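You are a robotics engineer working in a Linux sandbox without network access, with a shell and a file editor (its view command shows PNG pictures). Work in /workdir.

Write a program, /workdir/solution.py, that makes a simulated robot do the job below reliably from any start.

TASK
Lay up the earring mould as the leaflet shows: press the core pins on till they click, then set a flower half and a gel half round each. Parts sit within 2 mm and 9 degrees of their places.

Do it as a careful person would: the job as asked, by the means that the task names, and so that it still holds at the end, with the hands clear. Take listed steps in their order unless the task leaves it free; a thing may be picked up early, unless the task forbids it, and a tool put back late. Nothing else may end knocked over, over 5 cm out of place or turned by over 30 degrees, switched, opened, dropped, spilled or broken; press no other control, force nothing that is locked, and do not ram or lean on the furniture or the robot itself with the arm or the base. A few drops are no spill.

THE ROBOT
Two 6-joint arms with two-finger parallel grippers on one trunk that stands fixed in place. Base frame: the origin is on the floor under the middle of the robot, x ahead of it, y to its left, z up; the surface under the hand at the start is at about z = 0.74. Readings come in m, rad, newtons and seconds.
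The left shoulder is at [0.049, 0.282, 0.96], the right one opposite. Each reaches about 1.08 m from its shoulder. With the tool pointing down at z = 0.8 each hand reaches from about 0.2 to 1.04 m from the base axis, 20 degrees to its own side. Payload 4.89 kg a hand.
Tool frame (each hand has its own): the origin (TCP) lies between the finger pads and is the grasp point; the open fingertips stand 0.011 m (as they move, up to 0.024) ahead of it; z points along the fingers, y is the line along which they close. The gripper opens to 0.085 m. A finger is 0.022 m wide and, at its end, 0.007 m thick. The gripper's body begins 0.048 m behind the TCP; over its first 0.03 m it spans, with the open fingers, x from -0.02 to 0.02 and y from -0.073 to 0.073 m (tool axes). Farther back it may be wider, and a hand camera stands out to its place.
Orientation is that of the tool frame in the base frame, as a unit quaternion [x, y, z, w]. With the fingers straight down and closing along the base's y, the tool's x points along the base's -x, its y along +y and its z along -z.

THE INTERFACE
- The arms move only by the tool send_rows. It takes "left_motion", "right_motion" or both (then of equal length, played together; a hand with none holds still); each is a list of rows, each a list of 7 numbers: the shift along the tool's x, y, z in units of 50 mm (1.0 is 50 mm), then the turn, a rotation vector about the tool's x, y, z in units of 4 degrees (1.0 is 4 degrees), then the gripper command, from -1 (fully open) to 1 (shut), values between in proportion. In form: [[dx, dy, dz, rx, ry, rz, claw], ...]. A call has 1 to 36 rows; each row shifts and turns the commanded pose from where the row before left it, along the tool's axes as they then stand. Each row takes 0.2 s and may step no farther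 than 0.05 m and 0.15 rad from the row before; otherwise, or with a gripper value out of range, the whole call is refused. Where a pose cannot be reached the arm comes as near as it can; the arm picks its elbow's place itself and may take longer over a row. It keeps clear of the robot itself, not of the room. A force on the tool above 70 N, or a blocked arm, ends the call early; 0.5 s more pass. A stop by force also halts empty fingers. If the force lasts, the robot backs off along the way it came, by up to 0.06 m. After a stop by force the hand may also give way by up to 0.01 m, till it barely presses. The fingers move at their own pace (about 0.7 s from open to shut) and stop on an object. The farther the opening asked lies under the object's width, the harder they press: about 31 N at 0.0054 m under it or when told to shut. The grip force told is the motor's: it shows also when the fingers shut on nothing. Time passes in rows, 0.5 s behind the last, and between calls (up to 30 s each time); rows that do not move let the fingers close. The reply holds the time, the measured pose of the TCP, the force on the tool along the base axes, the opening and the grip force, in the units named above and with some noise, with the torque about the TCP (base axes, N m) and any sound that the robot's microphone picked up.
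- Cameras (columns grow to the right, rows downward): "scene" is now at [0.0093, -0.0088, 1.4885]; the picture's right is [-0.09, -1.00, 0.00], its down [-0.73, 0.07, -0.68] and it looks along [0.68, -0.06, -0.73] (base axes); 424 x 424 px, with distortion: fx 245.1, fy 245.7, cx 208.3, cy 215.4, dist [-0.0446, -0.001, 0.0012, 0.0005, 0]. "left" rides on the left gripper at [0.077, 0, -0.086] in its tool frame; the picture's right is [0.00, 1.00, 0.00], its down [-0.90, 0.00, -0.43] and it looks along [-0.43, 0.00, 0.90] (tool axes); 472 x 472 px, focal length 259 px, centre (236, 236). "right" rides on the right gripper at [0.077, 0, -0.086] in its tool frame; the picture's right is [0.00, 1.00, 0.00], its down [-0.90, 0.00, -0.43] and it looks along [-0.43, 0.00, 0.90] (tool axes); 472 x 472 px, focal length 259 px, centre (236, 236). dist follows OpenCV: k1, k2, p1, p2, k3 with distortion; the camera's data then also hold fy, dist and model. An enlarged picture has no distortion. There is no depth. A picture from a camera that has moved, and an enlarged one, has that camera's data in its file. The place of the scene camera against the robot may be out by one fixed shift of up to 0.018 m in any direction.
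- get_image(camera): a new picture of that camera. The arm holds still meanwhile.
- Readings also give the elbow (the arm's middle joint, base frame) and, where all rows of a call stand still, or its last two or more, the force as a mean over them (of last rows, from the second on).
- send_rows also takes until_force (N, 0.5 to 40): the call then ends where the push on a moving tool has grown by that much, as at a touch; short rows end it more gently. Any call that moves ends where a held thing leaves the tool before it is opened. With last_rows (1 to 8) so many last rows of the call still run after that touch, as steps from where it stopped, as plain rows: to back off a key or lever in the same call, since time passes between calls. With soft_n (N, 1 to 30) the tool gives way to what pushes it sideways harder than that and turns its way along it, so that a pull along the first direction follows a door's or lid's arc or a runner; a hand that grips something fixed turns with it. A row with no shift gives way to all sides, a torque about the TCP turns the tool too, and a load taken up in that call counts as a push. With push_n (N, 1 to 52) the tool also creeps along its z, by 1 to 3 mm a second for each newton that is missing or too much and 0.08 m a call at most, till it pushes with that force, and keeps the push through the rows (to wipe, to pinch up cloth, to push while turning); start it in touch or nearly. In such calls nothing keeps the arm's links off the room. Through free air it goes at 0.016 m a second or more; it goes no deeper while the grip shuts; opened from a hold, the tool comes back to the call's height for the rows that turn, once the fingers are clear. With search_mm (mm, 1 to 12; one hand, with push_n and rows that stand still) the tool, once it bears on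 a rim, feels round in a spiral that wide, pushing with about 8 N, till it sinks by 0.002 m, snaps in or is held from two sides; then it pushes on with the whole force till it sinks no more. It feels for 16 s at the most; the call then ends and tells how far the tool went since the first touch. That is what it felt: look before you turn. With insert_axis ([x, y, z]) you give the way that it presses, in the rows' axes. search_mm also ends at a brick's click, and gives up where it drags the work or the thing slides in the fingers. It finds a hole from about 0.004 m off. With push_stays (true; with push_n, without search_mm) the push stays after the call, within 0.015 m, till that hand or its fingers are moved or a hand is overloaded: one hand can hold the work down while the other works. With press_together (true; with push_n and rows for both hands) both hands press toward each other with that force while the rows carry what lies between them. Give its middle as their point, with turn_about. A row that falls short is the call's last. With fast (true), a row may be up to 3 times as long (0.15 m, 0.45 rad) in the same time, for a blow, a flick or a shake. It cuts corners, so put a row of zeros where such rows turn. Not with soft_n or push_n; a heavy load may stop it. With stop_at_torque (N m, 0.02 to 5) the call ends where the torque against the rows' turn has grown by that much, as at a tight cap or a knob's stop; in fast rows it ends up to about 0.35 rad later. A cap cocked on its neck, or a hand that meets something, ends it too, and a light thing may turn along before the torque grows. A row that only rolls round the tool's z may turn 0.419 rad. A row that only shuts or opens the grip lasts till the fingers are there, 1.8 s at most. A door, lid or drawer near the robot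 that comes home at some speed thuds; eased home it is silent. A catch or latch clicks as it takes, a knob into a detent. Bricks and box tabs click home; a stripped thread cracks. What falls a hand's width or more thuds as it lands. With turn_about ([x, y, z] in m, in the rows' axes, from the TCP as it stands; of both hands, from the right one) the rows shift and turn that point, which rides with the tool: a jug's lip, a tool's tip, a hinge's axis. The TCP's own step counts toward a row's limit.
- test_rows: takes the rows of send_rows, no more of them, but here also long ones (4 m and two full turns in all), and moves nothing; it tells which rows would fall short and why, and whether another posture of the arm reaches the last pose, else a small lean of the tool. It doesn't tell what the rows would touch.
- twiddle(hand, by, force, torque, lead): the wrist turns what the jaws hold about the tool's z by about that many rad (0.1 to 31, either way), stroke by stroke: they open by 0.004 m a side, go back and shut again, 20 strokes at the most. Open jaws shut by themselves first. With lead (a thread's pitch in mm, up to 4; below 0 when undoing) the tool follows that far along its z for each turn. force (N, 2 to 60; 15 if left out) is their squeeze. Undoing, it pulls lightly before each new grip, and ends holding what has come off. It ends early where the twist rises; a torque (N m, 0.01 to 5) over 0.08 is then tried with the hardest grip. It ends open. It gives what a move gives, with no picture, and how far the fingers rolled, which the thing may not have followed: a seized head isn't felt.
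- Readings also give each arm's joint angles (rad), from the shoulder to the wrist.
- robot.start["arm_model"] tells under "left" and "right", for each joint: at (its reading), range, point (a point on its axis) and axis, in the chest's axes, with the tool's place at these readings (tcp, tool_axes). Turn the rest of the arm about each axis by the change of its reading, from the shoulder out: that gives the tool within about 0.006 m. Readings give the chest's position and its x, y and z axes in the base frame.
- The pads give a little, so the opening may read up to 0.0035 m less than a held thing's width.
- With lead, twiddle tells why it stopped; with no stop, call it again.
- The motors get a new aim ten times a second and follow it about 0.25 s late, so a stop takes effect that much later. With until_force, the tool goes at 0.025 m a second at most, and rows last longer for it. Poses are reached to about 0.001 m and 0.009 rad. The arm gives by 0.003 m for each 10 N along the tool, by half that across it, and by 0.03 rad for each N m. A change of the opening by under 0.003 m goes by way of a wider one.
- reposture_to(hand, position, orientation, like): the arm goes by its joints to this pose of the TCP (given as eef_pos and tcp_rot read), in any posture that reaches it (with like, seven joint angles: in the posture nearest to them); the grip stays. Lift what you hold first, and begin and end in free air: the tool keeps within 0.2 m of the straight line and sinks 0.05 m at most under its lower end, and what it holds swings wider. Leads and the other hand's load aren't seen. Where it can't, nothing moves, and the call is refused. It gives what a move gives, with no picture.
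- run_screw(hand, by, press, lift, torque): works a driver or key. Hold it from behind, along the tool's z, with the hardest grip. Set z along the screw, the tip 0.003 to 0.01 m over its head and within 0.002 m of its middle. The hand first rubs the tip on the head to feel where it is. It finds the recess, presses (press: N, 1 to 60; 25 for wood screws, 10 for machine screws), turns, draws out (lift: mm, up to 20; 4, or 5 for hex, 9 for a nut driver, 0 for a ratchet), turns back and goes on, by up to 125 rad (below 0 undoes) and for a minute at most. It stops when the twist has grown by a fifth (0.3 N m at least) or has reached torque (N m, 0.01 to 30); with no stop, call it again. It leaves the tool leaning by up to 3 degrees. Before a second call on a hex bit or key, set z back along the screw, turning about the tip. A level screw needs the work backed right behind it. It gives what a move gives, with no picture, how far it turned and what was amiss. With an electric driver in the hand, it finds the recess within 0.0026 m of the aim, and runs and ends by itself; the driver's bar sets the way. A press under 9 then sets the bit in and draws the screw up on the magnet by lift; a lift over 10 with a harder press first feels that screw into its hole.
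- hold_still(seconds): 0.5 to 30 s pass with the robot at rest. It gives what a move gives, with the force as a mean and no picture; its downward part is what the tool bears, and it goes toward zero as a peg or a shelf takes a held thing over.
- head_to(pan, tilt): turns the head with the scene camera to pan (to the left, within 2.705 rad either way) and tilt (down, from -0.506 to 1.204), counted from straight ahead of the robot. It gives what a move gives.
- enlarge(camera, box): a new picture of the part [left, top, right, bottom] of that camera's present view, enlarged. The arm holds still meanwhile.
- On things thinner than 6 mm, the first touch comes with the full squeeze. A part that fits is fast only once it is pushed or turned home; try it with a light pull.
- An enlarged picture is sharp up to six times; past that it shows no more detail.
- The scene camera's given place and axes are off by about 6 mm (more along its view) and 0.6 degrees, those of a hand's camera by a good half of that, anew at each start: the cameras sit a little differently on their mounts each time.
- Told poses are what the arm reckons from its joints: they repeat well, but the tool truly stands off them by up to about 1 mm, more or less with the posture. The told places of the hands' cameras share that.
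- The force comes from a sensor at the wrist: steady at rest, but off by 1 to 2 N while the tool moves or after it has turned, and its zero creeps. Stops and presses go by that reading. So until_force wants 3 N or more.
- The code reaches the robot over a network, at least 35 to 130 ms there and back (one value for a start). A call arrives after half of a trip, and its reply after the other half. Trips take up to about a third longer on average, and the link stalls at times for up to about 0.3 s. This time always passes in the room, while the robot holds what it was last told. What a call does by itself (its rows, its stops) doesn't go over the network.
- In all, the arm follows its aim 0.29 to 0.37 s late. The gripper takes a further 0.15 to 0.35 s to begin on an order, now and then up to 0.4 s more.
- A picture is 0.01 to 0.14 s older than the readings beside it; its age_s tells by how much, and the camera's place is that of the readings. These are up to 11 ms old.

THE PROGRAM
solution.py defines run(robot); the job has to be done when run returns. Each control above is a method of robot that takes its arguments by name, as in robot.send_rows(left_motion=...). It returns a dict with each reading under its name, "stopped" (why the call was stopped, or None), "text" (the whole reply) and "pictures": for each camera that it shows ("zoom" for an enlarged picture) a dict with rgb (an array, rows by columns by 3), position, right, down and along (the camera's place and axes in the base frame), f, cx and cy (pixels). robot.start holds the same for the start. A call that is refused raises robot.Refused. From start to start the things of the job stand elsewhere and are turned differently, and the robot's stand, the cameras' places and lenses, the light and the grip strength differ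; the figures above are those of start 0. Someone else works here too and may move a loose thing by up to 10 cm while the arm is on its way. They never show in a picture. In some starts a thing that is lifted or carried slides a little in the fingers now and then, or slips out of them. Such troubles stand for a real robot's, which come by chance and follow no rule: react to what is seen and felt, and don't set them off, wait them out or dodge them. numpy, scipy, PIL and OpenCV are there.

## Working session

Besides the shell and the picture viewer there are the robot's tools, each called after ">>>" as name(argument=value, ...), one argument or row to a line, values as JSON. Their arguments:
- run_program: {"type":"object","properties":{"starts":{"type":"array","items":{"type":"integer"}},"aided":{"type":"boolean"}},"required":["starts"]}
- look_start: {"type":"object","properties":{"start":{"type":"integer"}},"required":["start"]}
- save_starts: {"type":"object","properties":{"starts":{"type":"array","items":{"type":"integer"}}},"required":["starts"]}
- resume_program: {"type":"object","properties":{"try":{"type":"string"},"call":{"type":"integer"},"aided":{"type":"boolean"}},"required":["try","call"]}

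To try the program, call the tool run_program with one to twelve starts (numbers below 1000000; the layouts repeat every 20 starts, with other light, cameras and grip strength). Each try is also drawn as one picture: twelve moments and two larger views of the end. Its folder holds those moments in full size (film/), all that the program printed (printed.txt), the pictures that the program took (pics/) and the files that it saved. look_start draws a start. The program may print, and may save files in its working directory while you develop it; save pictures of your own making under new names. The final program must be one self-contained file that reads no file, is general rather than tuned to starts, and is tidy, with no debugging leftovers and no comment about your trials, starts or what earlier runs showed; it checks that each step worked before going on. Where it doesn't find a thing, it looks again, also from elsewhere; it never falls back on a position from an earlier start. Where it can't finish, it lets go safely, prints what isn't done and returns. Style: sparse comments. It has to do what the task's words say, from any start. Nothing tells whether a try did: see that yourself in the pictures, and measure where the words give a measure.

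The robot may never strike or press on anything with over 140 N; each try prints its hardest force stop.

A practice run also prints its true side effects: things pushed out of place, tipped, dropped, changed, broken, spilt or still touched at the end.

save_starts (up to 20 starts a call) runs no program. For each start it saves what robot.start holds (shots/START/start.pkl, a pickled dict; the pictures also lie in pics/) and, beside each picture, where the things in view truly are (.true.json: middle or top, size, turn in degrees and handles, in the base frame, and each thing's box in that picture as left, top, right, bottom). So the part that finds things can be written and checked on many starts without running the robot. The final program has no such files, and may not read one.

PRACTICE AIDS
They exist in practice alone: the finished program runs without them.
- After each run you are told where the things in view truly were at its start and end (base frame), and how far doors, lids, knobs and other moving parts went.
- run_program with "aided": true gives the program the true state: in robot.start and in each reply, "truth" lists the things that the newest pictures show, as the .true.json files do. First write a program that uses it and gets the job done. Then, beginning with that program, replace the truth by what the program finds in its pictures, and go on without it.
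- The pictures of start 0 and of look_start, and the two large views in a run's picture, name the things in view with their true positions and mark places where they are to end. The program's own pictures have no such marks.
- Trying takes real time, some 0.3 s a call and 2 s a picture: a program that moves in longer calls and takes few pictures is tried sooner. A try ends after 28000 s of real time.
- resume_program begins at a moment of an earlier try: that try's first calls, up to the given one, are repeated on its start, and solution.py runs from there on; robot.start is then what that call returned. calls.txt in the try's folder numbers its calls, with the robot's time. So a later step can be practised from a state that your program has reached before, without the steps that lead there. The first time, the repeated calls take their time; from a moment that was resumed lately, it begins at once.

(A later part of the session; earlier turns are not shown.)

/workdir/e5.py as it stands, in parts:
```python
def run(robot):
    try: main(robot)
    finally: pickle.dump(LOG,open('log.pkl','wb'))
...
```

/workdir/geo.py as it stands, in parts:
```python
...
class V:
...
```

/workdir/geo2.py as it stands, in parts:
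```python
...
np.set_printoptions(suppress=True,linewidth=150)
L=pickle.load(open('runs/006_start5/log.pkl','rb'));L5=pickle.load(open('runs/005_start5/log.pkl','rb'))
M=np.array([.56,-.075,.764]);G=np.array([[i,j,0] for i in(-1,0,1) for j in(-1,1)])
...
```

```bash
cd /workdir; ls runs; cat runs/009*/out.txt | cut -c1-420
```

```text
002_start0
003_start0
004_start5
005_start5
006_start5
007_start8
008_start8
009_start0
009_start2
009_start3
go t 2.9 [ 560.  -160.9  880. ] err [ 0.   0.2 -0.2] [ 0.2  0.1 -0. ] F [ 2.8 -1.1 -2.2] w 0.0851 0.1 {} []
go t 6.2 [ 649.1 -125.   846.5] err [-1.1 -0.2 -0.4] [0.2 0.  0.2] F [-0.6  1.1  0.2] w 0.0851 0.1 {} []
go t 8.3 [ 575.2 -125.   884.4] err [-0.  -0.3  0.3] [-0.   0.   0.1] F [ 0.3 -0.3  0.1] w 0.0851 0.1 {} []
go t 11.4 [560.  -89.1 880. ] err [-0.2 -0.7 -0.2] [-0.2 -0.1 -0.2] F [-2.8  0.9  2.6] w 0.0851 0.2 {} []
[  -1.26   -2.88   -0.5     8.71   -4.97    0.67  560.93 -125.88  763.27   -1.58] [[0.19, -0.15], [-0.18, -0.0], [-0.22, -0.04], [0.22, 0.19]] [[0.09, 0.2], [0.1, 0.11], [0.14, 0.09], [0.15, 0.11]]
go t 13.6 [ 586.9 -125.9  793.3] err [-0.  -0.5 -0.3] [-0.  -0.2 -0.2] F [-3.4  1.3  2.6] w 0.0346 0.1 {} []
go t 15.6 [ 586.9 -125.9  781.3] err [ 0.1 -0.5  4.8] [-0.  -0.2 -0.2] F [0.9 0.3 0.5] w 0.0346 0.2 {'until_force': 4} ["stopped in row 7 (right hand): the force on the tool changed by as much as was asked; the commanded pose now lies on the row's line, as far along as the tool got"]
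tip 0.022826953044228993
go t 16.8 [ 586.9 -125.9  833.3] err [-0.1 -0.6  0.1] [-0.  -0.2 -0.2] F [ 0.2 -0.2 -0.2] w 0.0346 0.1 {} []
go t 19.7 [ 678.9 -200.9  832.3] err [-0.3 -0.4  0.4] [ 0.2 -0.2 -0.2] F [ 2.7 -1.7 -2.6] w 0.0304 0.0 {} []
go t 21.2 [ 678.9 -200.9  786.3] err [-0.1 -0.2  0.5] [ 0.1 -0.2 -0.1] F [ 3.9 -0.9 -2.6] w 0.0304 0.0 {} []
go t 22.6 [ 678.9 -200.9  786.3] err [-0.2 -0.3  0.3] [ 0.2 -0.1 -0.1] F [ 3.2 -1.1 -2.5] w 0.0106 30.6 {} []
go t 25.1 [560.9 -97.4 805.3] err [-0.7 -0.1  0.2] [ 0.2 -0.1 -0.1] F [ 2.5 -0.9 -2. ] w 0.0106 31.0 {} []
go t 27.8 [560.9 -97.4 790.3] err [-0.3  0.2  3.1] [ 0.1 -0.1 -0.1] F [1.7 0.3 0. ] w 0.0106 30.5 {'until_force': 4} ['heard: snap', "stopped in row 8 (right hand): the force on the tool changed by as much as was asked; the commanded pose now lies on the row's line, as far along as the tool got"]
go t 29.3 [560.9 -97.4 792.4] err [-0.3  0.2  1. ] [ 0.1 -0.1 -0.1] F [-1.9  2.8  2.3] w 0.0106 30.9 {} []
go t 30.7 [560.9 -97.4 791.4] err [-0.3  0.2  2. ] [ 0.1 -0.1 -0.1] F [-0.4 -0.7  4.4] w 0.0106 30.7 {} []
go t 32.0 [560.9 -97.4 790.4] err [-0.3  0.2  3. ] [ 0.2 -0.1 -0.1] F [-0.6  2.1  6.9] w 0.0106 30.6 {} []
go t 33.6 [560.9 -97.4 789.4] err [-0.3  0.2  4. ] [ 0.1 -0.2 -0.1] F [-1.5 -1.2  9.7] w 0.0106 30.7 {} []
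go t 35.0 [560.9 -97.4 788.4] err [-0.3  0.2  5. ] [ 0.2 -0.2 -0.1] F [-1.8  1.4 11.6] w 0.0106 31.0 {} []
go t 36.3 [560.9 -97.4 787.4] err [-0.2  0.2  6. ] [ 0.2 -0.2 -0.1] F [-2.7 -1.2 13.8] w 0.0106 30.9 {} []
go t 37.7 [560.9 -97.4 786.4] err [-0.1  0.2  7. ] [ 0.2 -0.2 -0.1] F [-3.2  1.1 16.6] w 0.0106 30.9 {} []
go t 39.0 [560.9 -97.4 785.4] err [-0.1  0.2  8. ] [ 0.3 -0.2 -0.1] F [-3.6  1.2 18.5] w 0.0106 31.0 {} []
go t 40.4 [560.8 -97.2 793.4] err [0.1 0.  0. ] [ 0.2 -0.2 -0.1] F [0.5 0.2 0.1] w 0.0106 30.6 {} []
go t 41.8 [560.9 -97.2 794.4] err [-0.1  0.  -0.7] [ 0.3 -0.1 -0.1] F [ 0.3  0.  -2.8] w 0.0106 30.4 {} []
go t 43.2 [560.9 -97.2 794.4] err [0.1 0.2 0.7] [-0.2 -0.1 -0.1] F [-0.1  0.6 -1. ] w 0.0247 0.1 {} []
go t 44.3 [560.9 -97.4 840.3] err [-0.4 -0.8  0.4] [-0.2 -0.1 -0.1] F [-0.1  0.3 -0.7] w 0.0247 0.1 {} []
[{'name': 'core pin', 'centre': [0.561, -0.097, 0.771], 'size': [0.011, 0.011, 0.023], 'yaw': -52.0, 'tilt': 0, 'foot_top_z': [0.76, 0.783]}]
go t 47.4 [563.9  16.2 826.1] err [-0.   0.3  0.2] [ 0.2 -0.2 -0. ] F [ 3.2 -1.5 -3.5] w 0.0456 0.0 {} []
go t 49.0 [563.9  16.2 784.1] err [ 0.2  0.1 -0.2] [ 0.2 -0.1  0.1] F [ 2.8 -2.  -2.8] w 0.0456 0.1 {} []
go t 50.3 [563.9  16.2 784.1] err [ 0.1  0.1 -0.1] [ 0.2 -0.1  0.1] F [ 2.7 -1.8 -2.9] w 0.035 17.7 {} []
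go t 52.8 [ 560.9 -103.4  792.1] err [-0.4 -0.2 -0.4] [-0.1 -0.1  0.2] F [ 3.  -1.7 -3.2] w 0.035 17.6 {} []
go t 54.1 [ 560.9 -103.4  792.1] err [-0.4 -0.  -0.1] [-0.2 -0.2  0.2] F [ 2.8 -1.2 -3.7] w 0.035 17.7 {} []
go t 55.1 [ 560.9 -103.4  792.1] err [-0.4 -0.1 -0.1] [ 0.1 -0.2  0.2] F [ 3.1 -1.6 -3.8] w 0.035 17.6 {} []
go t 56.0 [ 560.9 -103.4  792.1] err [-0.5 -0.1 -0.1] [-0.1 -0.2  0.2] F [ 2.7 -1.6 -3.8] w 0.035 17.2 {} []
go t 57.0 [ 560.9 -103.4  792.1] err [-0.5 -0.1 -0.1] [-0.3 -0.2  0.2] F [ 2.8 -1.8 -3.8] w 0.035 17.3 {} []
go t 58.0 [ 560.9 -103.4  792.1] err [-0.4 -0.2 -0.1] [-0.2 -0.2  0.2] F [ 2.8 -1.5 -3.2] w 0.035 17.9 {} []
go t 59.0 [ 560.9 -103.4  792.1] err [-0.5 -0.1 -0.2] [ 0.  -0.2  0.1] F [ 2.5 -1.7 -3. ] w 0.035 17.9 {} []
go t 60.0 [ 560.9 -100.4  790.1] err [-0.2 -0.  -0.3] [ 0.  -0.2  0.1] F [ 2.2 -2.1 -2.8] w 0.035 17.3 {} []
go t 62.4 [ 560.9 -100.4  784.1] err [ 0.1 -0.   2.2] [ 0.  -0.2  0.1] F [-0.5  0.8  0.3] w 0.035 18.4 {'until_force': 3} ["stopped in row 7 (right hand): the force on the tool changed by as much as was asked; the commanded pose now lies on the row's line, as far along as the tool got"]
go t 64.2 [ 560.9 -100.4  786.3] err [-0. -0.  0.] [ 0.  -0.2  0.1] F [ 0.   0.6 -0.2] w 0.0422 0.1 {} []
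go t 65.1 [ 560.9 -100.4  826.1] err [-0.7 -0.  -0.5] [ 0.  -0.2  0.1] F [-0.1  0.4 -0.4] w 0.0422 0.1 {} []
[{'name': 'flower half', 'centre': [0.561, -0.107, 0.762], 'size': [0.02, 0.035, 0.006], 'yaw': -91.0, 'tilt': 0, 'foot_top_z': [0.759, 0.765]}, {'name': 'core pin', 'centre': [0.561, -0.097, 0.771], 'size': [0.011, 0.011, 0.023], 'yaw': -52.0, 'tilt': 0, 'foot_top_z': [0.76, 0.783]}]
go t 66.4 [ 560.9 -177.4  826.1] err [-0.  -0.  -0.3] [ 0.1 -0.2  0.1] F [-0.1  0.5  0.1] w 0.0422 0.0 {} []
go t 71.7 [ 631.9 -277.5  826.1] err [-0.1  0.1 -0.3] [-0.   0.2  0.2] F [-5.3  4.2  5. ] w 0.046 0.0 {} []
go t 73.2 [ 631.9 -277.5  784.1] err [0.2 0.1 0.5] [-0.  -0.2  0.2] F [-4.9  3.9  4.6] w 0.046 0.0 {} []
go t 74.8 [ 631.9 -277.5  784.1] err [-0.2  0.1 -0.2] [-0.  -0.2  0.2] F [-4.4  3.8  4.9] w 0.035 14.1 {} []
go t 77.9 [560.9 -91.4 792.1] err [-0.   0.6  0.4] [-0.  -0.2  0.2] F [-5.2  4.   4.6] w 0.035 14.4 {} []
go t 79.1 [560.9 -94.4 790.1] err [-0.4  0.4  0.1] [-0.  -0.2  0.2] F [-5.   3.7  4.5] w 0.035 13.9 {} []
go t 81.3 [560.9 -94.4 784.1] err [-0.3  0.4  2.3] [-0.  -0.2  0.2] F [0.  0.3 0.3] w 0.035 14.9 {'until_force': 3} ["stopped in row 7 (right hand): the force on the tool changed by as much as was asked; the commanded pose now lies on the row's line, as far along as the tool got"]
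go t 82.6 [560.9 -94.4 786.4] err [-0.2  0.3  0.1] [-0.  -0.2  0.2] F [-0.1  0.1 -0.2] w 0.0422 0.0 {} []
go t 83.6 [560.9 -94.4 826.1] err [-0.3  0.2 -0. ] [-0.  -0.2  0.2] F [-0.2  0.1 -0.5] w 0.0422 0.1 {} []
[{'name': 'pink gel half', 'centre': [0.56, -0.09, 0.762], 'size': [0.015, 0.035, 0.006], 'yaw': -90.0, 'tilt': 0, 'foot_top_z': [0.759, 0.765]}, {'name': 'flower half', 'centre': [0.56, -0.107, 0.762], 'size': [0.02, 0.035, 0.006], 'yaw': -90.0, 'tilt': 0, 'foot_top_z': [0.759, 0.765]}, {'name': 'core pin', 'centre': [0.561, -0.097, 0.771], 'size': [0.011, 0.011, 0.023], 'yaw': -52.0, 'tilt': 0, 'foot_top_z': [0.76,
go t 84.9 [560.9 -17.4 826.1] err [-0.5  0.5  0.3] [-0.2 -0.1  0.1] F [0.  0.1 0. ] w 0.0422 0.1 {} []
{'stopped': None, 'text': 'right hand would fall short: row 2, 3 (row 2: joint 3 at its end (1 is at the shoulder); short by 0.281 m and 0.0 rad; no clear posture reaches the last pose from here)', 'right hand would fall short': 'row 2, 3 (row 2: joint 3 at its end (1 is at the shoulder); short by 0.281 m and 0.0 rad; no clear posture reaches the last pose from here)', 'pictures': {}}
{'stopped': None, 'text': 'every row is in reach', 'every row is in reach': '', 'pictures': {}}
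go t 2.9 [ 610.  -210.9  880. ] err [-0.6 -0.  -0.6] [-0.1  0.2 -0. ] F [ 0.   1.4 -0.5] w 0.0851 0.0 {} []
go t 6.0 [ 699.1 -175.   846.5] err [-0.2 -0.2 -0.5] [0.1 0.1 0.1] F [-0.7  0.   0.2] w 0.0851 0.1 {} []
go t 7.8 [ 625.2 -175.   884.4] err [-0.3 -0.4 -0.2] [0.  0.1 0. ] F [ 0.3  0.  -0.1] w 0.0851 0.1 {} []
go t 10.8 [ 610.  -139.1  880. ] err [-0.1 -0.5 -0.3] [-0.2  0.   0.1] F [ 0.9 -1.7  0.6] w 0.0851 0.1 {} []
[   0.21   -3.98    9.1    -0.66    4.92   -7.03  610.05 -174.17  762.47    2.87] [[0.26, -0.04], [-0.12, -0.03], [-0.35, -0.19], [0.14, 0.28]] [[0.17, 0.17], [0.23, 0.16], [0.29, 0.17], [0.21, 0.22]]
go t 12.9 [ 636.  -174.2  792.5] err [-0.6  0.2 -0.1] [-0.3 -0.2  0. ] F [ 0.7 -1.1  0.5] w 0.0339 0.1 {} []
go t 14.8 [ 636.  -174.2  780.5] err [0.3 0.1 5.3] [-0.3 -0.2  0. ] F [ 0.3 -0.3  1.2] w 0.0339 0.0 {'until_force': 4} ["stopped in row 7 (right hand): the force on the tool changed by as much as was asked; the commanded pose now lies on the row's line, as far along as the tool got"]
tip 0.023327471838788583
go t 15.9 [ 636.  -174.2  832.5] err [-0.1  0.1 -0.5] [-0.3 -0.2  0. ] F [-0.5  0.1 -0.4] w 0.0339 0.0 {} []
go t 18.8 [ 734.  -389.2  831.5] err [-0.4 -0.4 -0.1] [-0.1  0.2  0.1] F [-0.7  1.2 -1. ] w 0.03 0.0 {} []
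go t 20.2 [ 734.  -389.2  785.5] err [ 0.2 -0.2  0.2] [-0.2  0.2  0.2] F [-0.5  1.4 -0.2] w 0.03 0.0 {} []
go t 21.6 [ 734.  -389.2  785.5] err [ 0.2 -0.3 -0.2] [-0.2  0.2  0.2] F [ 0.   1.3 -0.8] w 0.0109 41.5 {} []
go t 24.4 [ 610.  -145.7  804.5] err [ 0.3  0.5 -0.2] [-0.2  0.   0.2] F [-0.5  1.  -0.5] w 0.0109 41.9 {} []
go t 26.9 [ 610.  -145.7  789.5] err [-0.1 -0.2  2.9] [-0.2  0.1  0.2] F [-0.5  0.3  0.8] w 0.0109 41.2 {'until_force': 4} ['heard: snap', "stopped in row 8 (right hand): the force on the tool changed by as much as was asked; the commanded pose now lies on the row's line, as far along as the tool got"]
go t 28.2 [ 610.  -145.7  791.4] err [-0.1 -0.2  1. ] [-0.2  0.1  0.2] F [-0.5  0.1  2.9] w 0.0109 42.0 {} []
go t 29.6 [ 610.  -145.7  790.4] err [-0.1 -0.2  2. ] [-0.2  0.1  0.2] F [-1.1 -0.5  4.8] w 0.0109 41.9 {} []
go t 30.9 [ 610.  -145.7  789.4] err [-0.1 -0.2  3. ] [-0.2  0.   0.2] F [-1.8 -0.3  7.2] w 0.0109 41.5 {} []
go t 32.1 [ 610.  -145.7  788.4] err [-0.  -0.1  4. ] [-0.2  0.   0.2] F [-2.2 -0.6  9.7] w 0.0109 41.4 {} []
go t 33.4 [ 610.  -145.7  787.4] err [-0.  -0.1  5. ] [-0.2  0.   0.2] F [-3.1 -0.6 11.9] w 0.0109 41.5 {} []
go t 34.7 [ 610.  -145.7  786.4] err [ 0.1 -0.1  6. ] [-0.2  0.   0.2] F [-3.6 -1.  14.1] w 0.0109 41.8 {} []
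go t 36.0 [ 610.  -145.7  785.4] err [ 0.2 -0.1  7. ] [-0.2  0.   0.2] F [-4.2 -1.4 16.5] w 0.0109 41.6 {} []
go t 37.3 [ 610.  -145.7  784.4] err [ 0.3 -0.   7.9] [-0.2  0.   0.2] F [-4.8 -1.5 18.5] w 0.0109 41.8 {} []
go t 38.6 [ 610.3 -145.7  792.3] err [0.  0.  0.1] [-0.2  0.   0.2] F [-0.1  0.1  0.3] w 0.0109 42.0 {} []
go t 39.9 [ 610.3 -145.7  793.4] err [ 0.   0.  -0.7] [-0.1  0.   0.2] F [-0.5  0.3 -2.4] w 0.0109 41.9 {} []
go t 41.2 [ 610.3 -145.7  793.4] err [0.1 0.1 0.2] [-0.1  0.   0.2] F [-0.5  0.5  0. ] w 0.0255 0.1 {} []
go t 42.3 [ 610.  -145.7  839.5] err [ 0.2 -0.   0.4] [-0.1  0.   0.2] F [-0.4  0.4 -0.6] w 0.0255 0.1 {} []
[{'name': 'core pin', 'centre': [0.61, -0.146, 0.771], 'size': [0.011, 0.011, 0.023], 'yaw': -137.0, 'tilt': 0, 'foot_top_z': [0.76, 0.783]}]
go t 45.3 [613.  -32.1 825.8] err [-0.2 -0.4  0.4] [-0.2 -0.  -0.1] F [-1.2  1.3 -0.9] w 0.0465 0.1 {} []
go t 46.6 [613.  -32.1 783.8] err [ 0.4 -0.3  0.5] [ 0.   0.2 -0. ] F [-1.3  1.8 -1.1] w 0.0465 0.2 {} []
go t 47.9 [613.  -32.1 783.8] err [ 0.4 -0.3  0.7] [ 0.   0.2 -0. ] F [-0.9  1.9 -1.1] w 0.0347 11.7 {} []
go t 50.3 [ 610.  -151.7  791.8] err [0.3 0.1 0.7] [ 0.1  0.2 -0. ] F [-1.   1.3 -0.7] w 0.0347 12.5 {} []
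go t 51.3 [ 610.  -151.7  791.8] err [0.3 0.3 0.7] [-0.2  0.2  0. ] F [-0.6  1.4 -0.9] w 0.0347 11.9 {} []
go t 52.2 [ 610.  -151.7  791.8] err [0.3 0.3 0.7] [ 0.1  0.  -0. ] F [-0.8  1.4 -0.9] w 0.0347 12.5 {} []
go t 53.1 [ 610.  -151.7  791.8] err [0.3 0.2 0.7] [-0.1 -0.  -0. ] F [-1.1  1.5 -0.8] w 0.0347 11.7 {} []
go t 54.0 [ 610.  -151.7  791.8] err [0.3 0.2 0.7] [-0.3 -0.  -0. ] F [-0.9  1.6 -0.8] w 0.0347 12.4 {} []
go t 55.0 [ 610.  -151.7  791.8] err [0.3 0.1 0.7] [-0.1 -0.1 -0. ] F [-0.8  1.2 -1.2] w 0.0347 12.3 {} []
go t 55.9 [ 610.  -151.7  791.8] err [0.3 0.2 0.7] [ 0.1  0.1 -0. ] F [-1.   1.9 -0.8] w 0.0347 12.2 {} []
go t 56.8 [ 610.  -148.7  789.8] err [-0.3  0.2  0.5] [-0.1  0.1 -0. ] F [-0.8  1.5 -1.3] w 0.0347 12.5 {} []
go t 59.0 [ 610.  -148.7  783.8] err [0.1 0.1 2. ] [-0.1  0.1 -0. ] F [0.1 0.6 0.6] w 0.0347 12.2 {'until_force': 3} ["stopped in row 7 (right hand): the force on the tool changed by as much as was asked; the commanded pose now lies on the row's line, as far along as the tool got"]
go t 60.4 [ 610.  -148.7  785.8] err [0.1 0.1 0. ] [ 0.1  0.1 -0. ] F [0.3 0.8 0. ] w 0.0423 0.0 {} []
go t 61.5 [ 610.  -148.7  825.8] err [ 0.2  0.1 -0.2] [ 0.1 -0.1 -0. ] F [ 0.2  0.3 -0.6] w 0.0423 0.0 {} []
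[{'name': 'flower half', 'centre': [0.61, -0.156, 0.762], 'size': [0.02, 0.035, 0.006], 'yaw': -91.0, 'tilt': 0, 'foot_top_z': [0.759, 0.765]}, {'name': 'core pin', 'centre': [0.61, -0.146, 0.771], 'size': [0.011, 0.011, 0.023], 'yaw': -137.0, 'tilt': 0, 'foot_top_z': [0.76, 0.783]}]
go t 62.7 [ 610.  -225.7  825.8] err [0.2 0.6 0.5] [ 0.2  0.  -0. ] F [ 0.   0.2 -0.5] w 0.0423 0.2 {} []
go t 67.8 [ 681.  -325.8  825.8] err [ 0.4 -0.1 -0.1] [-0.1  0.1  0. ] F [ 0.8 -1.9  1.8] w 0.0465 0.0 {} []
go t 69.2 [ 681.  -325.8  783.8] err [ 0.4 -0.   0.3] [-0.1  0.1 -0.2] F [ 0.9 -2.   1.7] w 0.0465 0.0 {} []
go t 70.6 [ 681.  -325.8  783.8] err [ 0.3 -0.   0.3] [-0.1  0.1 -0.2] F [ 1.2 -2.1  1.6] w 0.0347 10.9 {} []
go t 73.5 [ 610.  -139.7  791.8] err [ 0.4  0.3 -0.3] [-0.1  0.1 -0.2] F [ 1.  -2.2  2.2] w 0.0347 11.4 {} []
go t 74.6 [ 610.  -142.7  789.8] err [-0.   0.2 -0.4] [-0.1  0.1 -0.2] F [ 1.2 -1.2  2.4] w 0.0347 10.9 {} []
go t 76.7 [ 610.  -142.7  783.8] err [-0.2  0.3  2.1] [-0.2  0.1 -0.2] F [ 0.4 -0.2  0. ] w 0.0347 11.4 {'until_force': 3} ["stopped in row 7 (right hand): the force on the tool changed by as much as was asked; the commanded pose now lies on the row's line, as far along as the tool got"]
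go t 78.1 [ 610.  -142.7  785.9] err [-0.2  0.3  0. ] [-0.1  0.1 -0.2] F [ 0.3 -0.1 -0.6] w 0.042 0.1 {} []
go t 79.0 [ 610.  -142.7  825.8] err [ 0.3 -0.2  0.1] [-0.1 -0.1 -0.2] F [ 0.  -0.5 -1.3] w 0.042 0.0 {} []
[{'name': 'pink gel half', 'centre': [0.61, -0.138, 0.762], 'size': [0.015, 0.035, 0.006], 'yaw': -90.0, 'tilt': 0, 'foot_top_z': [0.759, 0.765]}, {'name': 'flower half', 'centre': [0.61, -0.157, 0.762], 'size': [0.02, 0.035, 0.006], 'yaw': -90.0, 'tilt': 0, 'foot_top_z': [0.759, 0.765]}, {'name': 'core pin', 'centre': [0.61, -0.146, 0.771], 'size': [0.011, 0.011, 0.023], 'yaw': -137.0, 'tilt': 0, 'foot_top_z': [0.76
go t 80.2 [610.  -65.7 825.8] err [ 0.2 -0.1 -0.1] [-0.3  0.2 -0.2] F [ 0.3 -0.8 -0.2] w 0.042 0.1 {} []
{'stopped': None, 'text': 'right hand would fall short: row 2, 3 (row 2: joint 3 at its end (1 is at the shoulder); short by 0.31 m and 0.0 rad; another posture of the arm reaches the last pose)', 'right hand would fall short': 'row 2, 3 (row 2: joint 3 at its end (1 is at the shoulder); short by 0.31 m and 0.0 rad; another posture of the arm reaches the last pose)', 'pictures': {}}
{'stopped': None, 'text': 'every row is in reach', 'every row is in reach': '', 'pictures': {}}
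go t 2.9 [ 610.  -160.9  880. ] err [-0.6  0.5 -0.1] [ 0.2 -0.2  0.2] F [-0.4 -0.5 -0.5] w 0.0851 0.0 {} []
go t 6.2 [ 699.1 -125.   846.5] err [-0.3  0.4 -0.2] [-0.2  0.3  0.2] F [-1.   0.   1.2] w 0.0851 0.1 {} []
go t 8.0 [ 625.2 -125.   884.4] err [-0.4  0.6 -0.3] [-0.1 -0.1 -0. ] F [-0.1 -0.3 -0.6] w 0.0851 0.1 {} []
go t 11.0 [610.  -89.1 880. ] err [-0.6  0.7  0. ] [-0.   0.2  0.2] F [-0.1 -0.3  1.3] w 0.0851 0.0 {} []
[  -6.51    6.74    0.39    5.91   -0.17   26.38  610.31 -125.48  763.58  -19.47] [[6.05, -4.19], [0.17, 0.07], [1.83, -1.36], [1.59, -3.21]] [[9.12, 8.71], [0.47, 0.18], [4.86, 3.75], [3.35, 7.38]]
go t 13.2 [ 636.3 -125.5  793.6] err [-0.1  0.2  0.4] [-0.  -0.2  0.2] F [0.  0.9 1.7] w 0.0344 0.0 {} []
go t 15.2 [ 636.3 -125.5  781.6] err [0.2 0.4 4.3] [-0.  -0.2  0.2] F [-0.8 -0.7  0.5] w 0.0344 0.2 {'until_force': 4} ["stopped in row 7 (right hand): the force on the tool changed by as much as was asked; the commanded pose now lies on the row's line, as far along as the tool got"]
tip 0.022321352497556513
go t 16.3 [ 636.3 -125.5  833.6] err [-0.2  0.3 -0.7] [-0.  -0.2  0.2] F [-0.2 -0.4 -0.3] w 0.0344 0.0 {} []
go t 19.3 [ 519.3 -315.5  832.6] err [-0.3  0.6 -0.7] [ 0.2 -0.3  0.2] F [ 0.2 -0.8 -1. ] w 0.0304 0.1 {} []
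go t 20.7 [ 519.3 -315.5  786.6] err [-0.2  0.8 -0.6] [ 0.1 -0.2  0.2] F [-0.1 -0.4 -1.6] w 0.0304 0.1 {} []
go t 22.2 [ 519.3 -315.5  786.6] err [-0.3  0.8 -0.6] [ 0.1 -0.2 -0.2] F [-0.1 -1.1 -0.9] w 0.0108 25.2 {} []
go t 24.8 [610.3 -97.  805.6] err [-0.5  0.3  0.5] [ 0.2 -0.2 -0.2] F [-0.2 -1.  -1.1] w 0.0108 25.2 {} []
go t 27.4 [610.3 -97.  790.6] err [-0.3  0.3  2.7] [ 0.1 -0.2 -0.2] F [-0.3  0.2  0.4] w 0.0108 24.8 {'until_force': 4} ['heard: snap', "stopped in row 8 (right hand): the force on the tool changed by as much as was asked; the commanded pose now lies on the row's line, as far along as the tool got"]
go t 28.8 [610.3 -97.  792.3] err [-0.3  0.3  1. ] [ 0.1 -0.2 -0.2] F [-0.9 -0.2  2.4] w 0.0108 25.4 {} []
go t 30.1 [610.3 -97.  791.3] err [-0.3  0.3  2. ] [ 0.1 -0.2 -0.2] F [-1.2 -0.3  4.7] w 0.0108 25.1 {} []
go t 31.5 [610.3 -97.  790.3] err [-0.3  0.3  3. ] [ 0.1 -0.2 -0.2] F [-1.9 -0.3  6.8] w 0.0108 24.9 {} []
go t 32.8 [610.3 -97.  789.3] err [-0.2  0.3  4. ] [ 0.1 -0.2 -0.2] F [-2.6 -0.7  9.2] w 0.0108 24.6 {} []
go t 34.1 [610.3 -97.  788.3] err [-0.2  0.3  5. ] [ 0.1 -0.3 -0.2] F [-2.8 -1.2 11.4] w 0.0108 25.2 {} []
go t 35.5 [610.3 -97.  787.3] err [-0.1  0.4  6. ] [ 0.1 -0.3 -0.2] F [-3.2 -1.4 13.5] w 0.0108 24.8 {} []
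go t 36.8 [610.3 -97.  786.3] err [-0.   0.4  7. ] [ 0.1 -0.3 -0.2] F [-4.  -1.5 15.9] w 0.0108 24.7 {} []
go t 38.2 [610.3 -97.  785.3] err [0.1 0.5 8. ] [ 0.1 -0.3 -0.2] F [-4.3 -2.1 18.1] w 0.0108 24.7 {} []
go t 39.5 [610.4 -96.5 793.3] err [0. 0. 0.] [ 0.1 -0.3 -0.2] F [ 0.1 -0.3  0. ] w 0.0108 24.7 {} []
go t 40.8 [610.4 -96.5 794.3] err [ 0.   0.  -0.7] [ 0.2 -0.2 -0.2] F [ 0.2 -0.4 -2.5] w 0.0108 24.7 {} []
go t 42.6 [610.4 -96.5 794.3] err [ 0.1 -0.1  0.4] [ 0.2 -0.2 -0.2] F [ 0.1 -0.1 -0.6] w 0.0248 0.1 {} []
go t 43.7 [610.3 -97.  840.6] err [ 0.1  0.3 -0.3] [ 0.2 -0.3 -0.2] F [ 0.2 -0.2 -1.4] w 0.0248 0.0 {} []
[{'name': 'core pin', 'centre': [0.611, -0.097, 0.771], 'size': [0.011, 0.011, 0.023], 'yaw': 138.0, 'tilt': 0, 'foot_top_z': [0.76, 0.783]}]
go t 46.7 [613.3  16.6 825.9] err [0.4 0.4 0.1] [ 0.   0.2 -0. ] F [-0.3 -1.4 -1.5] w 0.0455 0.0 {} []
go t 48.1 [613.3  16.6 783.9] err [0.4 0.3 0. ] [0.  0.2 0.1] F [-0.6 -0.9 -0.5] w 0.0455 0.0 {} []
go t 49.5 [613.3  16.6 783.9] err [0.4 0.3 0.2] [0.  0.2 0.1] F [-0.3 -0.6 -0.8] w 0.0347 12.2 {} []
go t 51.9 [ 610.3 -103.   791.9] err [ 0.2 -0.  -0.1] [0.  0.  0.2] F [-0.1 -0.6 -1.8] w 0.0347 12.3 {} []
go t 53.0 [ 610.3 -103.   791.9] err [ 0.2  0.2 -0.2] [-0.2 -0.2  0.2] F [ 0.1 -0.7 -1.3] w 0.0347 12.1 {} []
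go t 53.9 [ 610.3 -103.   791.9] err [ 0.2 -0.  -0.3] [ 0.1 -0.2  0.2] F [-0.4 -0.6 -1. ] w 0.0347 11.6 {} []
go t 54.9 [ 610.3 -103.   791.9] err [ 0.2  0.1 -0.2] [-0.1 -0.2  0.2] F [-0.3 -0.4 -1. ] w 0.0347 11.8 {} []
go t 55.8 [ 610.3 -103.   791.9] err [ 0.3 -0.1 -0.3] [ 0.1 -0.2  0.2] F [ 0.1 -0.8 -1.1] w 0.0347 11.9 {} []
go t 56.7 [ 610.3 -103.   791.9] err [ 0.2 -0.  -0.2] [-0.1 -0.1  0.2] F [ 0.1 -0.7 -1. ] w 0.0347 11.7 {} []
go t 57.7 [ 610.3 -103.   791.9] err [ 0.2  0.2 -0.2] [ 0.  -0.2  0.2] F [ 0.  -1.1 -0.9] w 0.0347 12.0 {} []
go t 58.6 [ 610.3 -100.   789.9] err [0.3 0.3 0.3] [ 0.  -0.2  0.2] F [-0.2 -1.4 -1.7] w 0.0347 11.5 {} []
go t 60.7 [ 610.3 -100.   783.9] err [0.1 0.1 2. ] [ 0.  -0.2  0.2] F [0.6 0.8 1.1] w 0.0347 11.9 {'until_force': 3} ["stopped in row 7 (right hand): the force on the tool changed by as much as was asked; the commanded pose now lies on the row's line, as far along as the tool got"]
go t 62.1 [ 610.3 -100.   785.9] err [-0.   0.1  0. ] [ 0.  -0.2  0.2] F [0.7 1.  0.5] w 0.0425 0.0 {} []
go t 63.1 [ 610.3 -100.   825.9] err [-0.2 -0.  -0.1] [ 0.  -0.2  0.2] F [ 0.   0.8 -0.1] w 0.0425 0.2 {} []
[{'name': 'flower half', 'centre': [0.61, -0.107, 0.762], 'size': [0.02, 0.035, 0.006], 'yaw': -90.0, 'tilt': 0, 'foot_top_z': [0.759, 0.765]}, {'name': 'core pin', 'centre': [0.611, -0.097, 0.771], 'size': [0.011, 0.011, 0.023], 'yaw': 138.0, 'tilt': 0, 'foot_top_z': [0.76, 0.783]}]
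go t 64.3 [ 610.3 -177.   825.9] err [-0.1  0.3 -0. ] [ 0.1 -0.1  0.2] F [ 0.1  0.6 -0.6] w 0.0425 0.0 {} []
go t 69.6 [ 681.3 -277.1  825.9] err [0.3 0.6 0.1] [ 0.1 -0.1  0.1] F [-0.2  1.1  2.2] w 0.0464 0.0 {} []
go t 71.0 [ 681.3 -277.1  783.9] err [-0.   0.8 -0.6] [ 0.2 -0.   0.1] F [0.4 1.6 2.7] w 0.0464 0.0 {} []
go t 72.6 [ 681.3 -277.1  783.9] err [ 0.1  0.8 -0.7] [ 0.2 -0.   0.1] F [0.5 1.6 2.2] w 0.0347 9.1 {} []
go t 75.6 [610.3 -91.  791.9] err [ 0.4  0.6 -0.1] [ 0.2 -0.   0.1] F [0.2 1.2 2.7] w 0.0347 9.4 {} []
go t 76.6 [610.3 -94.  789.9] err [ 0.2  0.8 -0.4] [ 0.2 -0.   0.1] F [0.2 1.3 1.5] w 0.0347 8.4 {} []
go t 78.7 [610.3 -94.  783.9] err [0.2 0.8 1.9] [ 0.2 -0.   0.1] F [-0.2  0.5  0.4] w 0.0347 9.7 {'until_force': 3} ["stopped in row 7 (right hand): the force on the tool changed by as much as was asked; the commanded pose now lies on the row's line, as far along as the tool got"]
go t 80.3 [610.3 -94.  785.8] err [0.2 0.8 0.1] [ 0.2 -0.   0.1] F [0.2 0.2 0.1] w 0.0419 0.0 {} []
go t 81.2 [610.3 -94.  825.9] err [-0.   0.6  0.6] [ 0.2 -0.   0.1] F [ 0.2 -0.1 -0.4] w 0.0419 0.0 {} []
[{'name': 'pink gel half', 'centre': [0.61, -0.089, 0.762], 'size': [0.015, 0.035, 0.006], 'yaw': -91.0, 'tilt': 0, 'foot_top_z': [0.759, 0.765]}, {'name': 'flower half', 'centre': [0.61, -0.107, 0.762], 'size': [0.02, 0.035, 0.006], 'yaw': -90.0, 'tilt': 0, 'foot_top_z': [0.759, 0.765]}, {'name': 'core pin', 'centre': [0.611, -0.097, 0.771], 'size': [0.011, 0.011, 0.023], 'yaw': 138.0, 'tilt': 0, 'foot_top_z': [0.76
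go t 82.5 [610.3 -17.  825.9] err [-0.   1.   0.8] [-0.  -0.   0.1] F [0.5 0.1 0. ] w 0.0419 0.1 {} []
{'stopped': None, 'text': 'right hand would fall short: row 2, 3 (row 2: joint 3 at its end (1 is at the shoulder); short by 0.332 m and 0.0 rad; another posture of the arm reaches the last pose)', 'right hand would fall short': 'row 2, 3 (row 2: joint 3 at its end (1 is at the shoulder); short by 0.332 m and 0.0 rad; another posture of the arm reaches the last pose)', 'pictures': {}}
{'stopped': None, 'text': 'every row is in reach', 'every row is in reach': '', 'pictures': {}}
```

```bash
cd /workdir; cat > lm.py <<'E'
import pickle,sys,cv2,numpy as np,re
# lm.py cols size tagregex run...
cols,size,rx=int(sys.argv[1]),int(sys.argv[2]),sys.argv[3];ims=[]
for d in sys.argv[4:]:
    for i,l in enumerate(pickle.load(open(d+'/log.pkl','rb'))):
        if 'pic' in l and re.search(rx,f"{i} {l['tag']}"):
            im=cv2.resize(l.get('over',l['pic']['rgb'])[...,::-1].copy(),(size,size),interpolation=cv2.INTER_AREA);cv2.putText(im,f"{d.split('start')[-1]}:{i} {l['tag']}",(3,12),0,.42,(0,0,255),1);ims.append(im)
while len(ims)%cols: ims.append(np.zeros_like(ims[0]))
cv2.imwrite('m.png',np.vstack([np.hstack(ims[i:i+cols]) for i in range(0,len(ims),cols)]))
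E
python3 lm.py 7 275 ' (pin|pin held|pin set|flower|flower grip|flower held|flower set|flower above|gel|gel held|gel set|gel above)$|^(8|14) ' runs/009_start0 runs/009_start2 runs/009_start3
```

```text
(no output)
```

View /workdir/m.png

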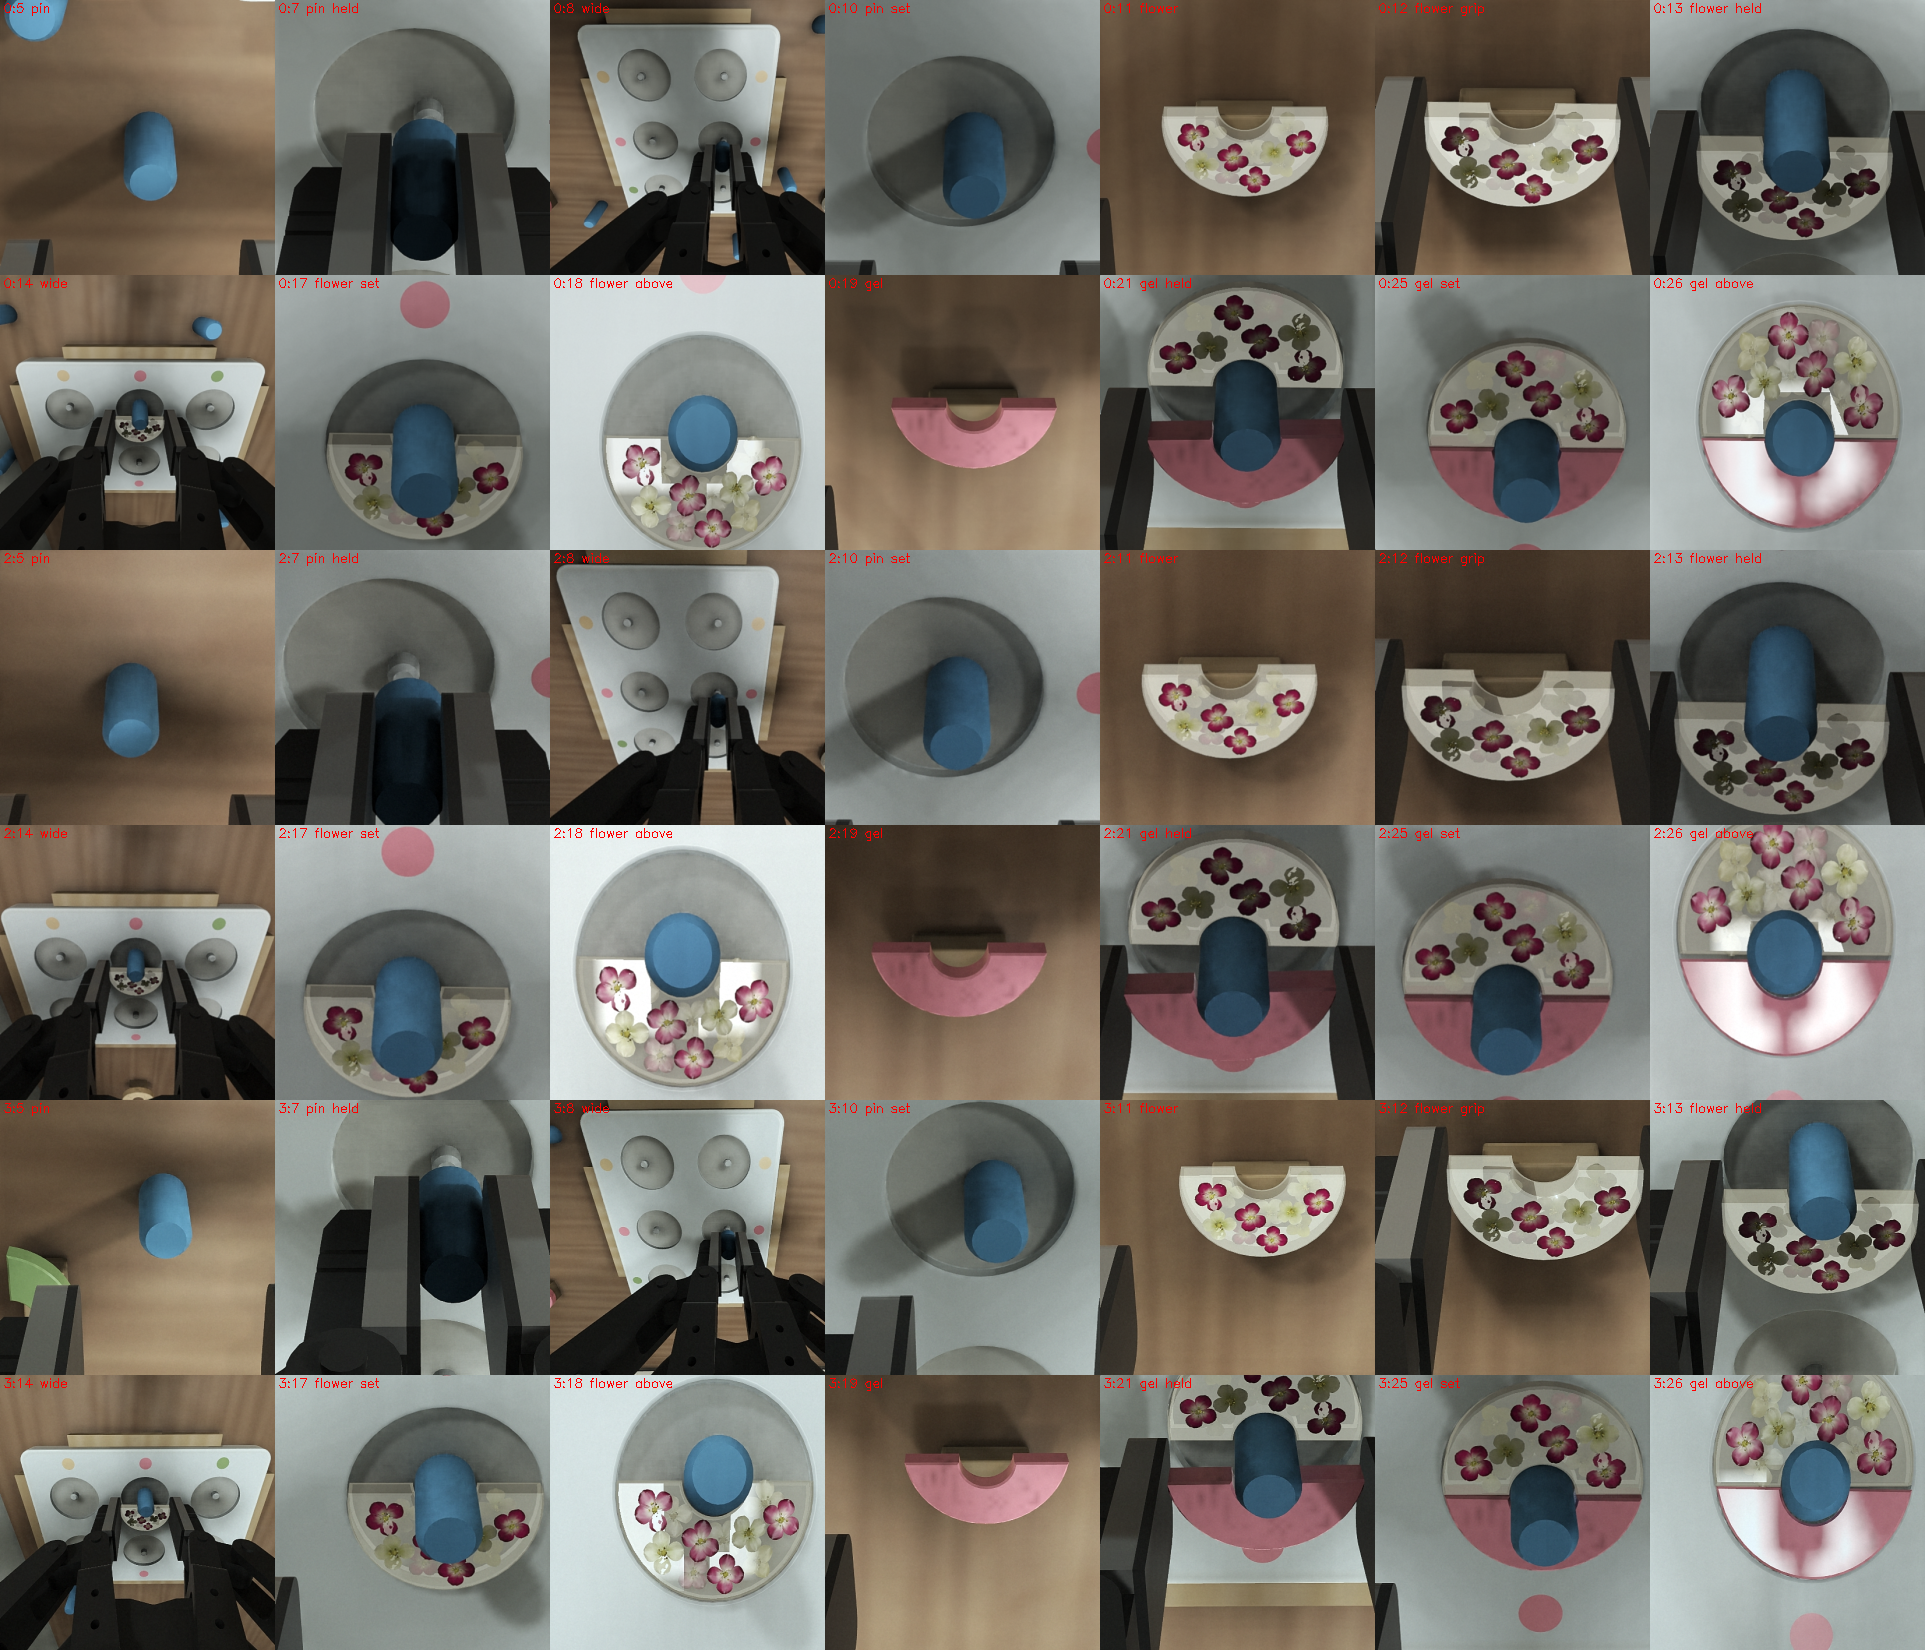

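>>> save_starts(
  starts=[20,21,22,23,24,25,26,27,28,29,30,31,32,33,34,35,36,37,38,39],
)

```text
shots/20: start.pkl, pics/000_scene.true.json, pics/000_right.true.json, pics/000_left.true.json
shots/21: start.pkl, pics/000_scene.true.json, pics/000_right.true.json, pics/000_left.true.json
shots/22: start.pkl, pics/000_scene.true.json, pics/000_right.true.json, pics/000_left.true.json
shots/23: start.pkl, pics/000_scene.true.json, pics/000_right.true.json, pics/000_left.true.json
shots/24: start.pkl, pics/000_scene.true.json, pics/000_right.true.json, pics/000_left.true.json
shots/25: start.pkl, pics/000_scene.true.json, pics/000_right.true.json, pics/000_left.true.json
shots/26: start.pkl, pics/000_scene.true.json, pics/000_right.true.json, pics/000_left.true.json
shots/27: start.pkl, pics/000_scene.true.json, pics/000_right.true.json, pics/000_left.true.json
shots/28: start.pkl, pics/000_scene.true.json, pics/000_right.true.json, pics/000_left.true.json
shots/29: start.pkl, pics/000_scene.true.json, pics/000_right.true.json, pics/000_left.true.json
shots/30: start.pkl, pics/000_scene.true.json, pics/000_right.true.json, pics/000_left.true.json
shots/31: start.pkl, pics/000_scene.true.json, pics/000_right.true.json, pics/000_left.true.json
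shots/32: start.pkl, pics/000_scene.true.json, pics/000_right.true.json, pics/000_left.true.json
shots/33: start.pkl, pics/000_scene.true.json, pics/000_right.true.json, pics/000_left.true.json
shots/34: start.pkl, pics/000_scene.true.json, pics/000_right.true.json, pics/000_left.true.json
shots/35: start.pkl, pics/000_scene.true.json, pics/000_right.true.json, pics/000_left.true.json
shots/36: start.pkl, pics/000_scene.true.json, pics/000_right.true.json, pics/000_left.true.json
shots/37: start.pkl, pics/000_scene.true.json, pics/000_right.true.json, pics/000_left.true.json
shots/38: start.pkl, pics/000_scene.true.json, pics/000_right.true.json, pics/000_left.true.json
shots/39: start.pkl, pics/000_scene.true.json, pics/000_right.true.json, pics/000_left.true.json
```

```bash
cd /workdir; cat > col.py <<'E'
from geo import *
import json,glob
np.set_printoptions(suppress=True,linewidth=150,precision=2)
from collections import defaultdict
D=defaultdict(list);Ms={}
for s in range(40):
    T=json.load(open(f'shots/{s}/pics/000_scene.true.json'))['things']
    M=None
    for t in T:
        if t['name']=='pink gel half':
            x,y=t['centre'][0]-.071,t['centre'][1]+.147
            if abs((y+.025)/.05-round((y+.025)/.05))>.1: y+=.07
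            M=np.array([x,y,.764])
    Ms[s]=M
    if s<20: print(s,M,[ (np.round((t['centre']-M)*1000).astype(int).tolist(),t['tilt']) for t in T if t['name']=='core pin' and t['tilt']>0],set(t['yaw'] for t in T if 'half' in t['name']))
    d=pickle.load(open(f'shots/{s}/start.pkl','rb'))
    for h in('left','right'):
        v=V(d['pictures'][h]);T=json.load(open(f'shots/{s}/pics/000_{h}.true.json'))['things']
        im=cv2.GaussianBlur(v.rgb.astype(np.float32),(0,0),.7);L=np.log(im+8);a=L[...,0]-L[...,1];b=L[...,1]-L[...,2]
        for t in T:
            if 'box' not in t or not('half' in t['name'] or 'pin' in t['name']): continue
            l,tp,r,bt=t['box']
            if min(l,tp)<8 or max(r,bt)>464: continue
            sl=np.s_[tp:bt,l:r];F=np.stack([a[sl],b[sl],L[...,1][sl]],-1).reshape(-1,3)
            ring=np.ones((bt-tp+12,r-l+12),bool);ring[3:-3,3:-3]=0;s2=np.s_[tp-6:bt+6,l-6:r+6]
            B=np.median(np.stack([a[s2],b[s2],L[...,1][s2]],-1)[ring],0)
            k={'core':-F[:,0]-F[:,1],'gree':-F[:,0],'pink':-F[:,1]+F[:,0],'beig':F[:,2],'flow':F[:,0]-F[:,1]}[t['name'][:4]]
            m=np.median(F[k>np.percentile(k,90 if t['name'][:4]=='flow' else 65)],0);m[2]-=B[2]
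            D[t['name']].append(m)
            if 'half' in t['name']: D['wood'].append(B)
pickle.dump(Ms,open('Ms.pkl','wb'))
for k,v in D.items(): print(k,len(v),np.percentile(v,[3,50,97],axis=0).T.round(2).tolist())
E
python3 col.py
```

```text
0 [ 0.56 -0.13  0.76] [] {-90.0}
1 [ 0.71 -0.07  0.76] [] {-90.0}
2 [ 0.61 -0.18  0.76] [] {-90.0}
3 [ 0.61 -0.13  0.76] [] {-90.0}
4 [ 0.56 -0.18  0.76] [] {-90.0}
5 [ 0.56 -0.07  0.76] [([-131, -41, -19], 90)] {-90.0}
6 [ 0.61 -0.13  0.76] [] {-90.0}
7 [ 0.66 -0.23  0.76] [] {-90.0}
8 [ 0.56 -0.18  0.76] [] {-90.0}
9 [ 0.56 -0.18  0.76] [] {-90.0}
10 [ 0.56 -0.23  0.76] [] {-90.0}
11 [ 0.71 -0.07  0.76] [([-130, 129, -19], 90)] {-90.0}
12 [ 0.61 -0.13  0.76] [] {-90.0}
13 [ 0.66 -0.18  0.76] [([-130, -247, -19], 90)] {-90.0}
14 [ 0.61 -0.07  0.76] [] {-90.0}
15 [ 0.61 -0.13  0.76] [] {-90.0}
16 [ 0.66 -0.13  0.76] [] {-90.0}
17 [ 0.71 -0.18  0.76] [] {-90.0}
18 [ 0.56 -0.23  0.76] [] {-90.0}
19 [ 0.56 -0.13  0.76] [] {-90.0}
flower half 331 [[0.11, 0.17, 0.25], [-0.03, 0.05, 0.13], [0.09, 0.19, 0.27]]
wood 556 [[0.13, 0.18, 0.28], [0.12, 0.21, 0.28], [4.23, 4.88, 5.13]]
beige gel half 80 [[0.0, 0.08, 0.17], [0.02, 0.19, 0.3], [0.54, 0.66, 0.78]]
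pink gel half 77 [[0.2, 0.31, 0.47], [-0.12, -0.06, 0.02], [0.12, 0.41, 0.47]]
green gel half 68 [[-0.21, -0.17, -0.06], [0.25, 0.37, 0.44], [0.46, 0.54, 0.63]]
core pin 176 [[-0.43, -0.34, -0.24], [-0.26, -0.18, -0.1], [-0.5, -0.08, 0.44]]
```

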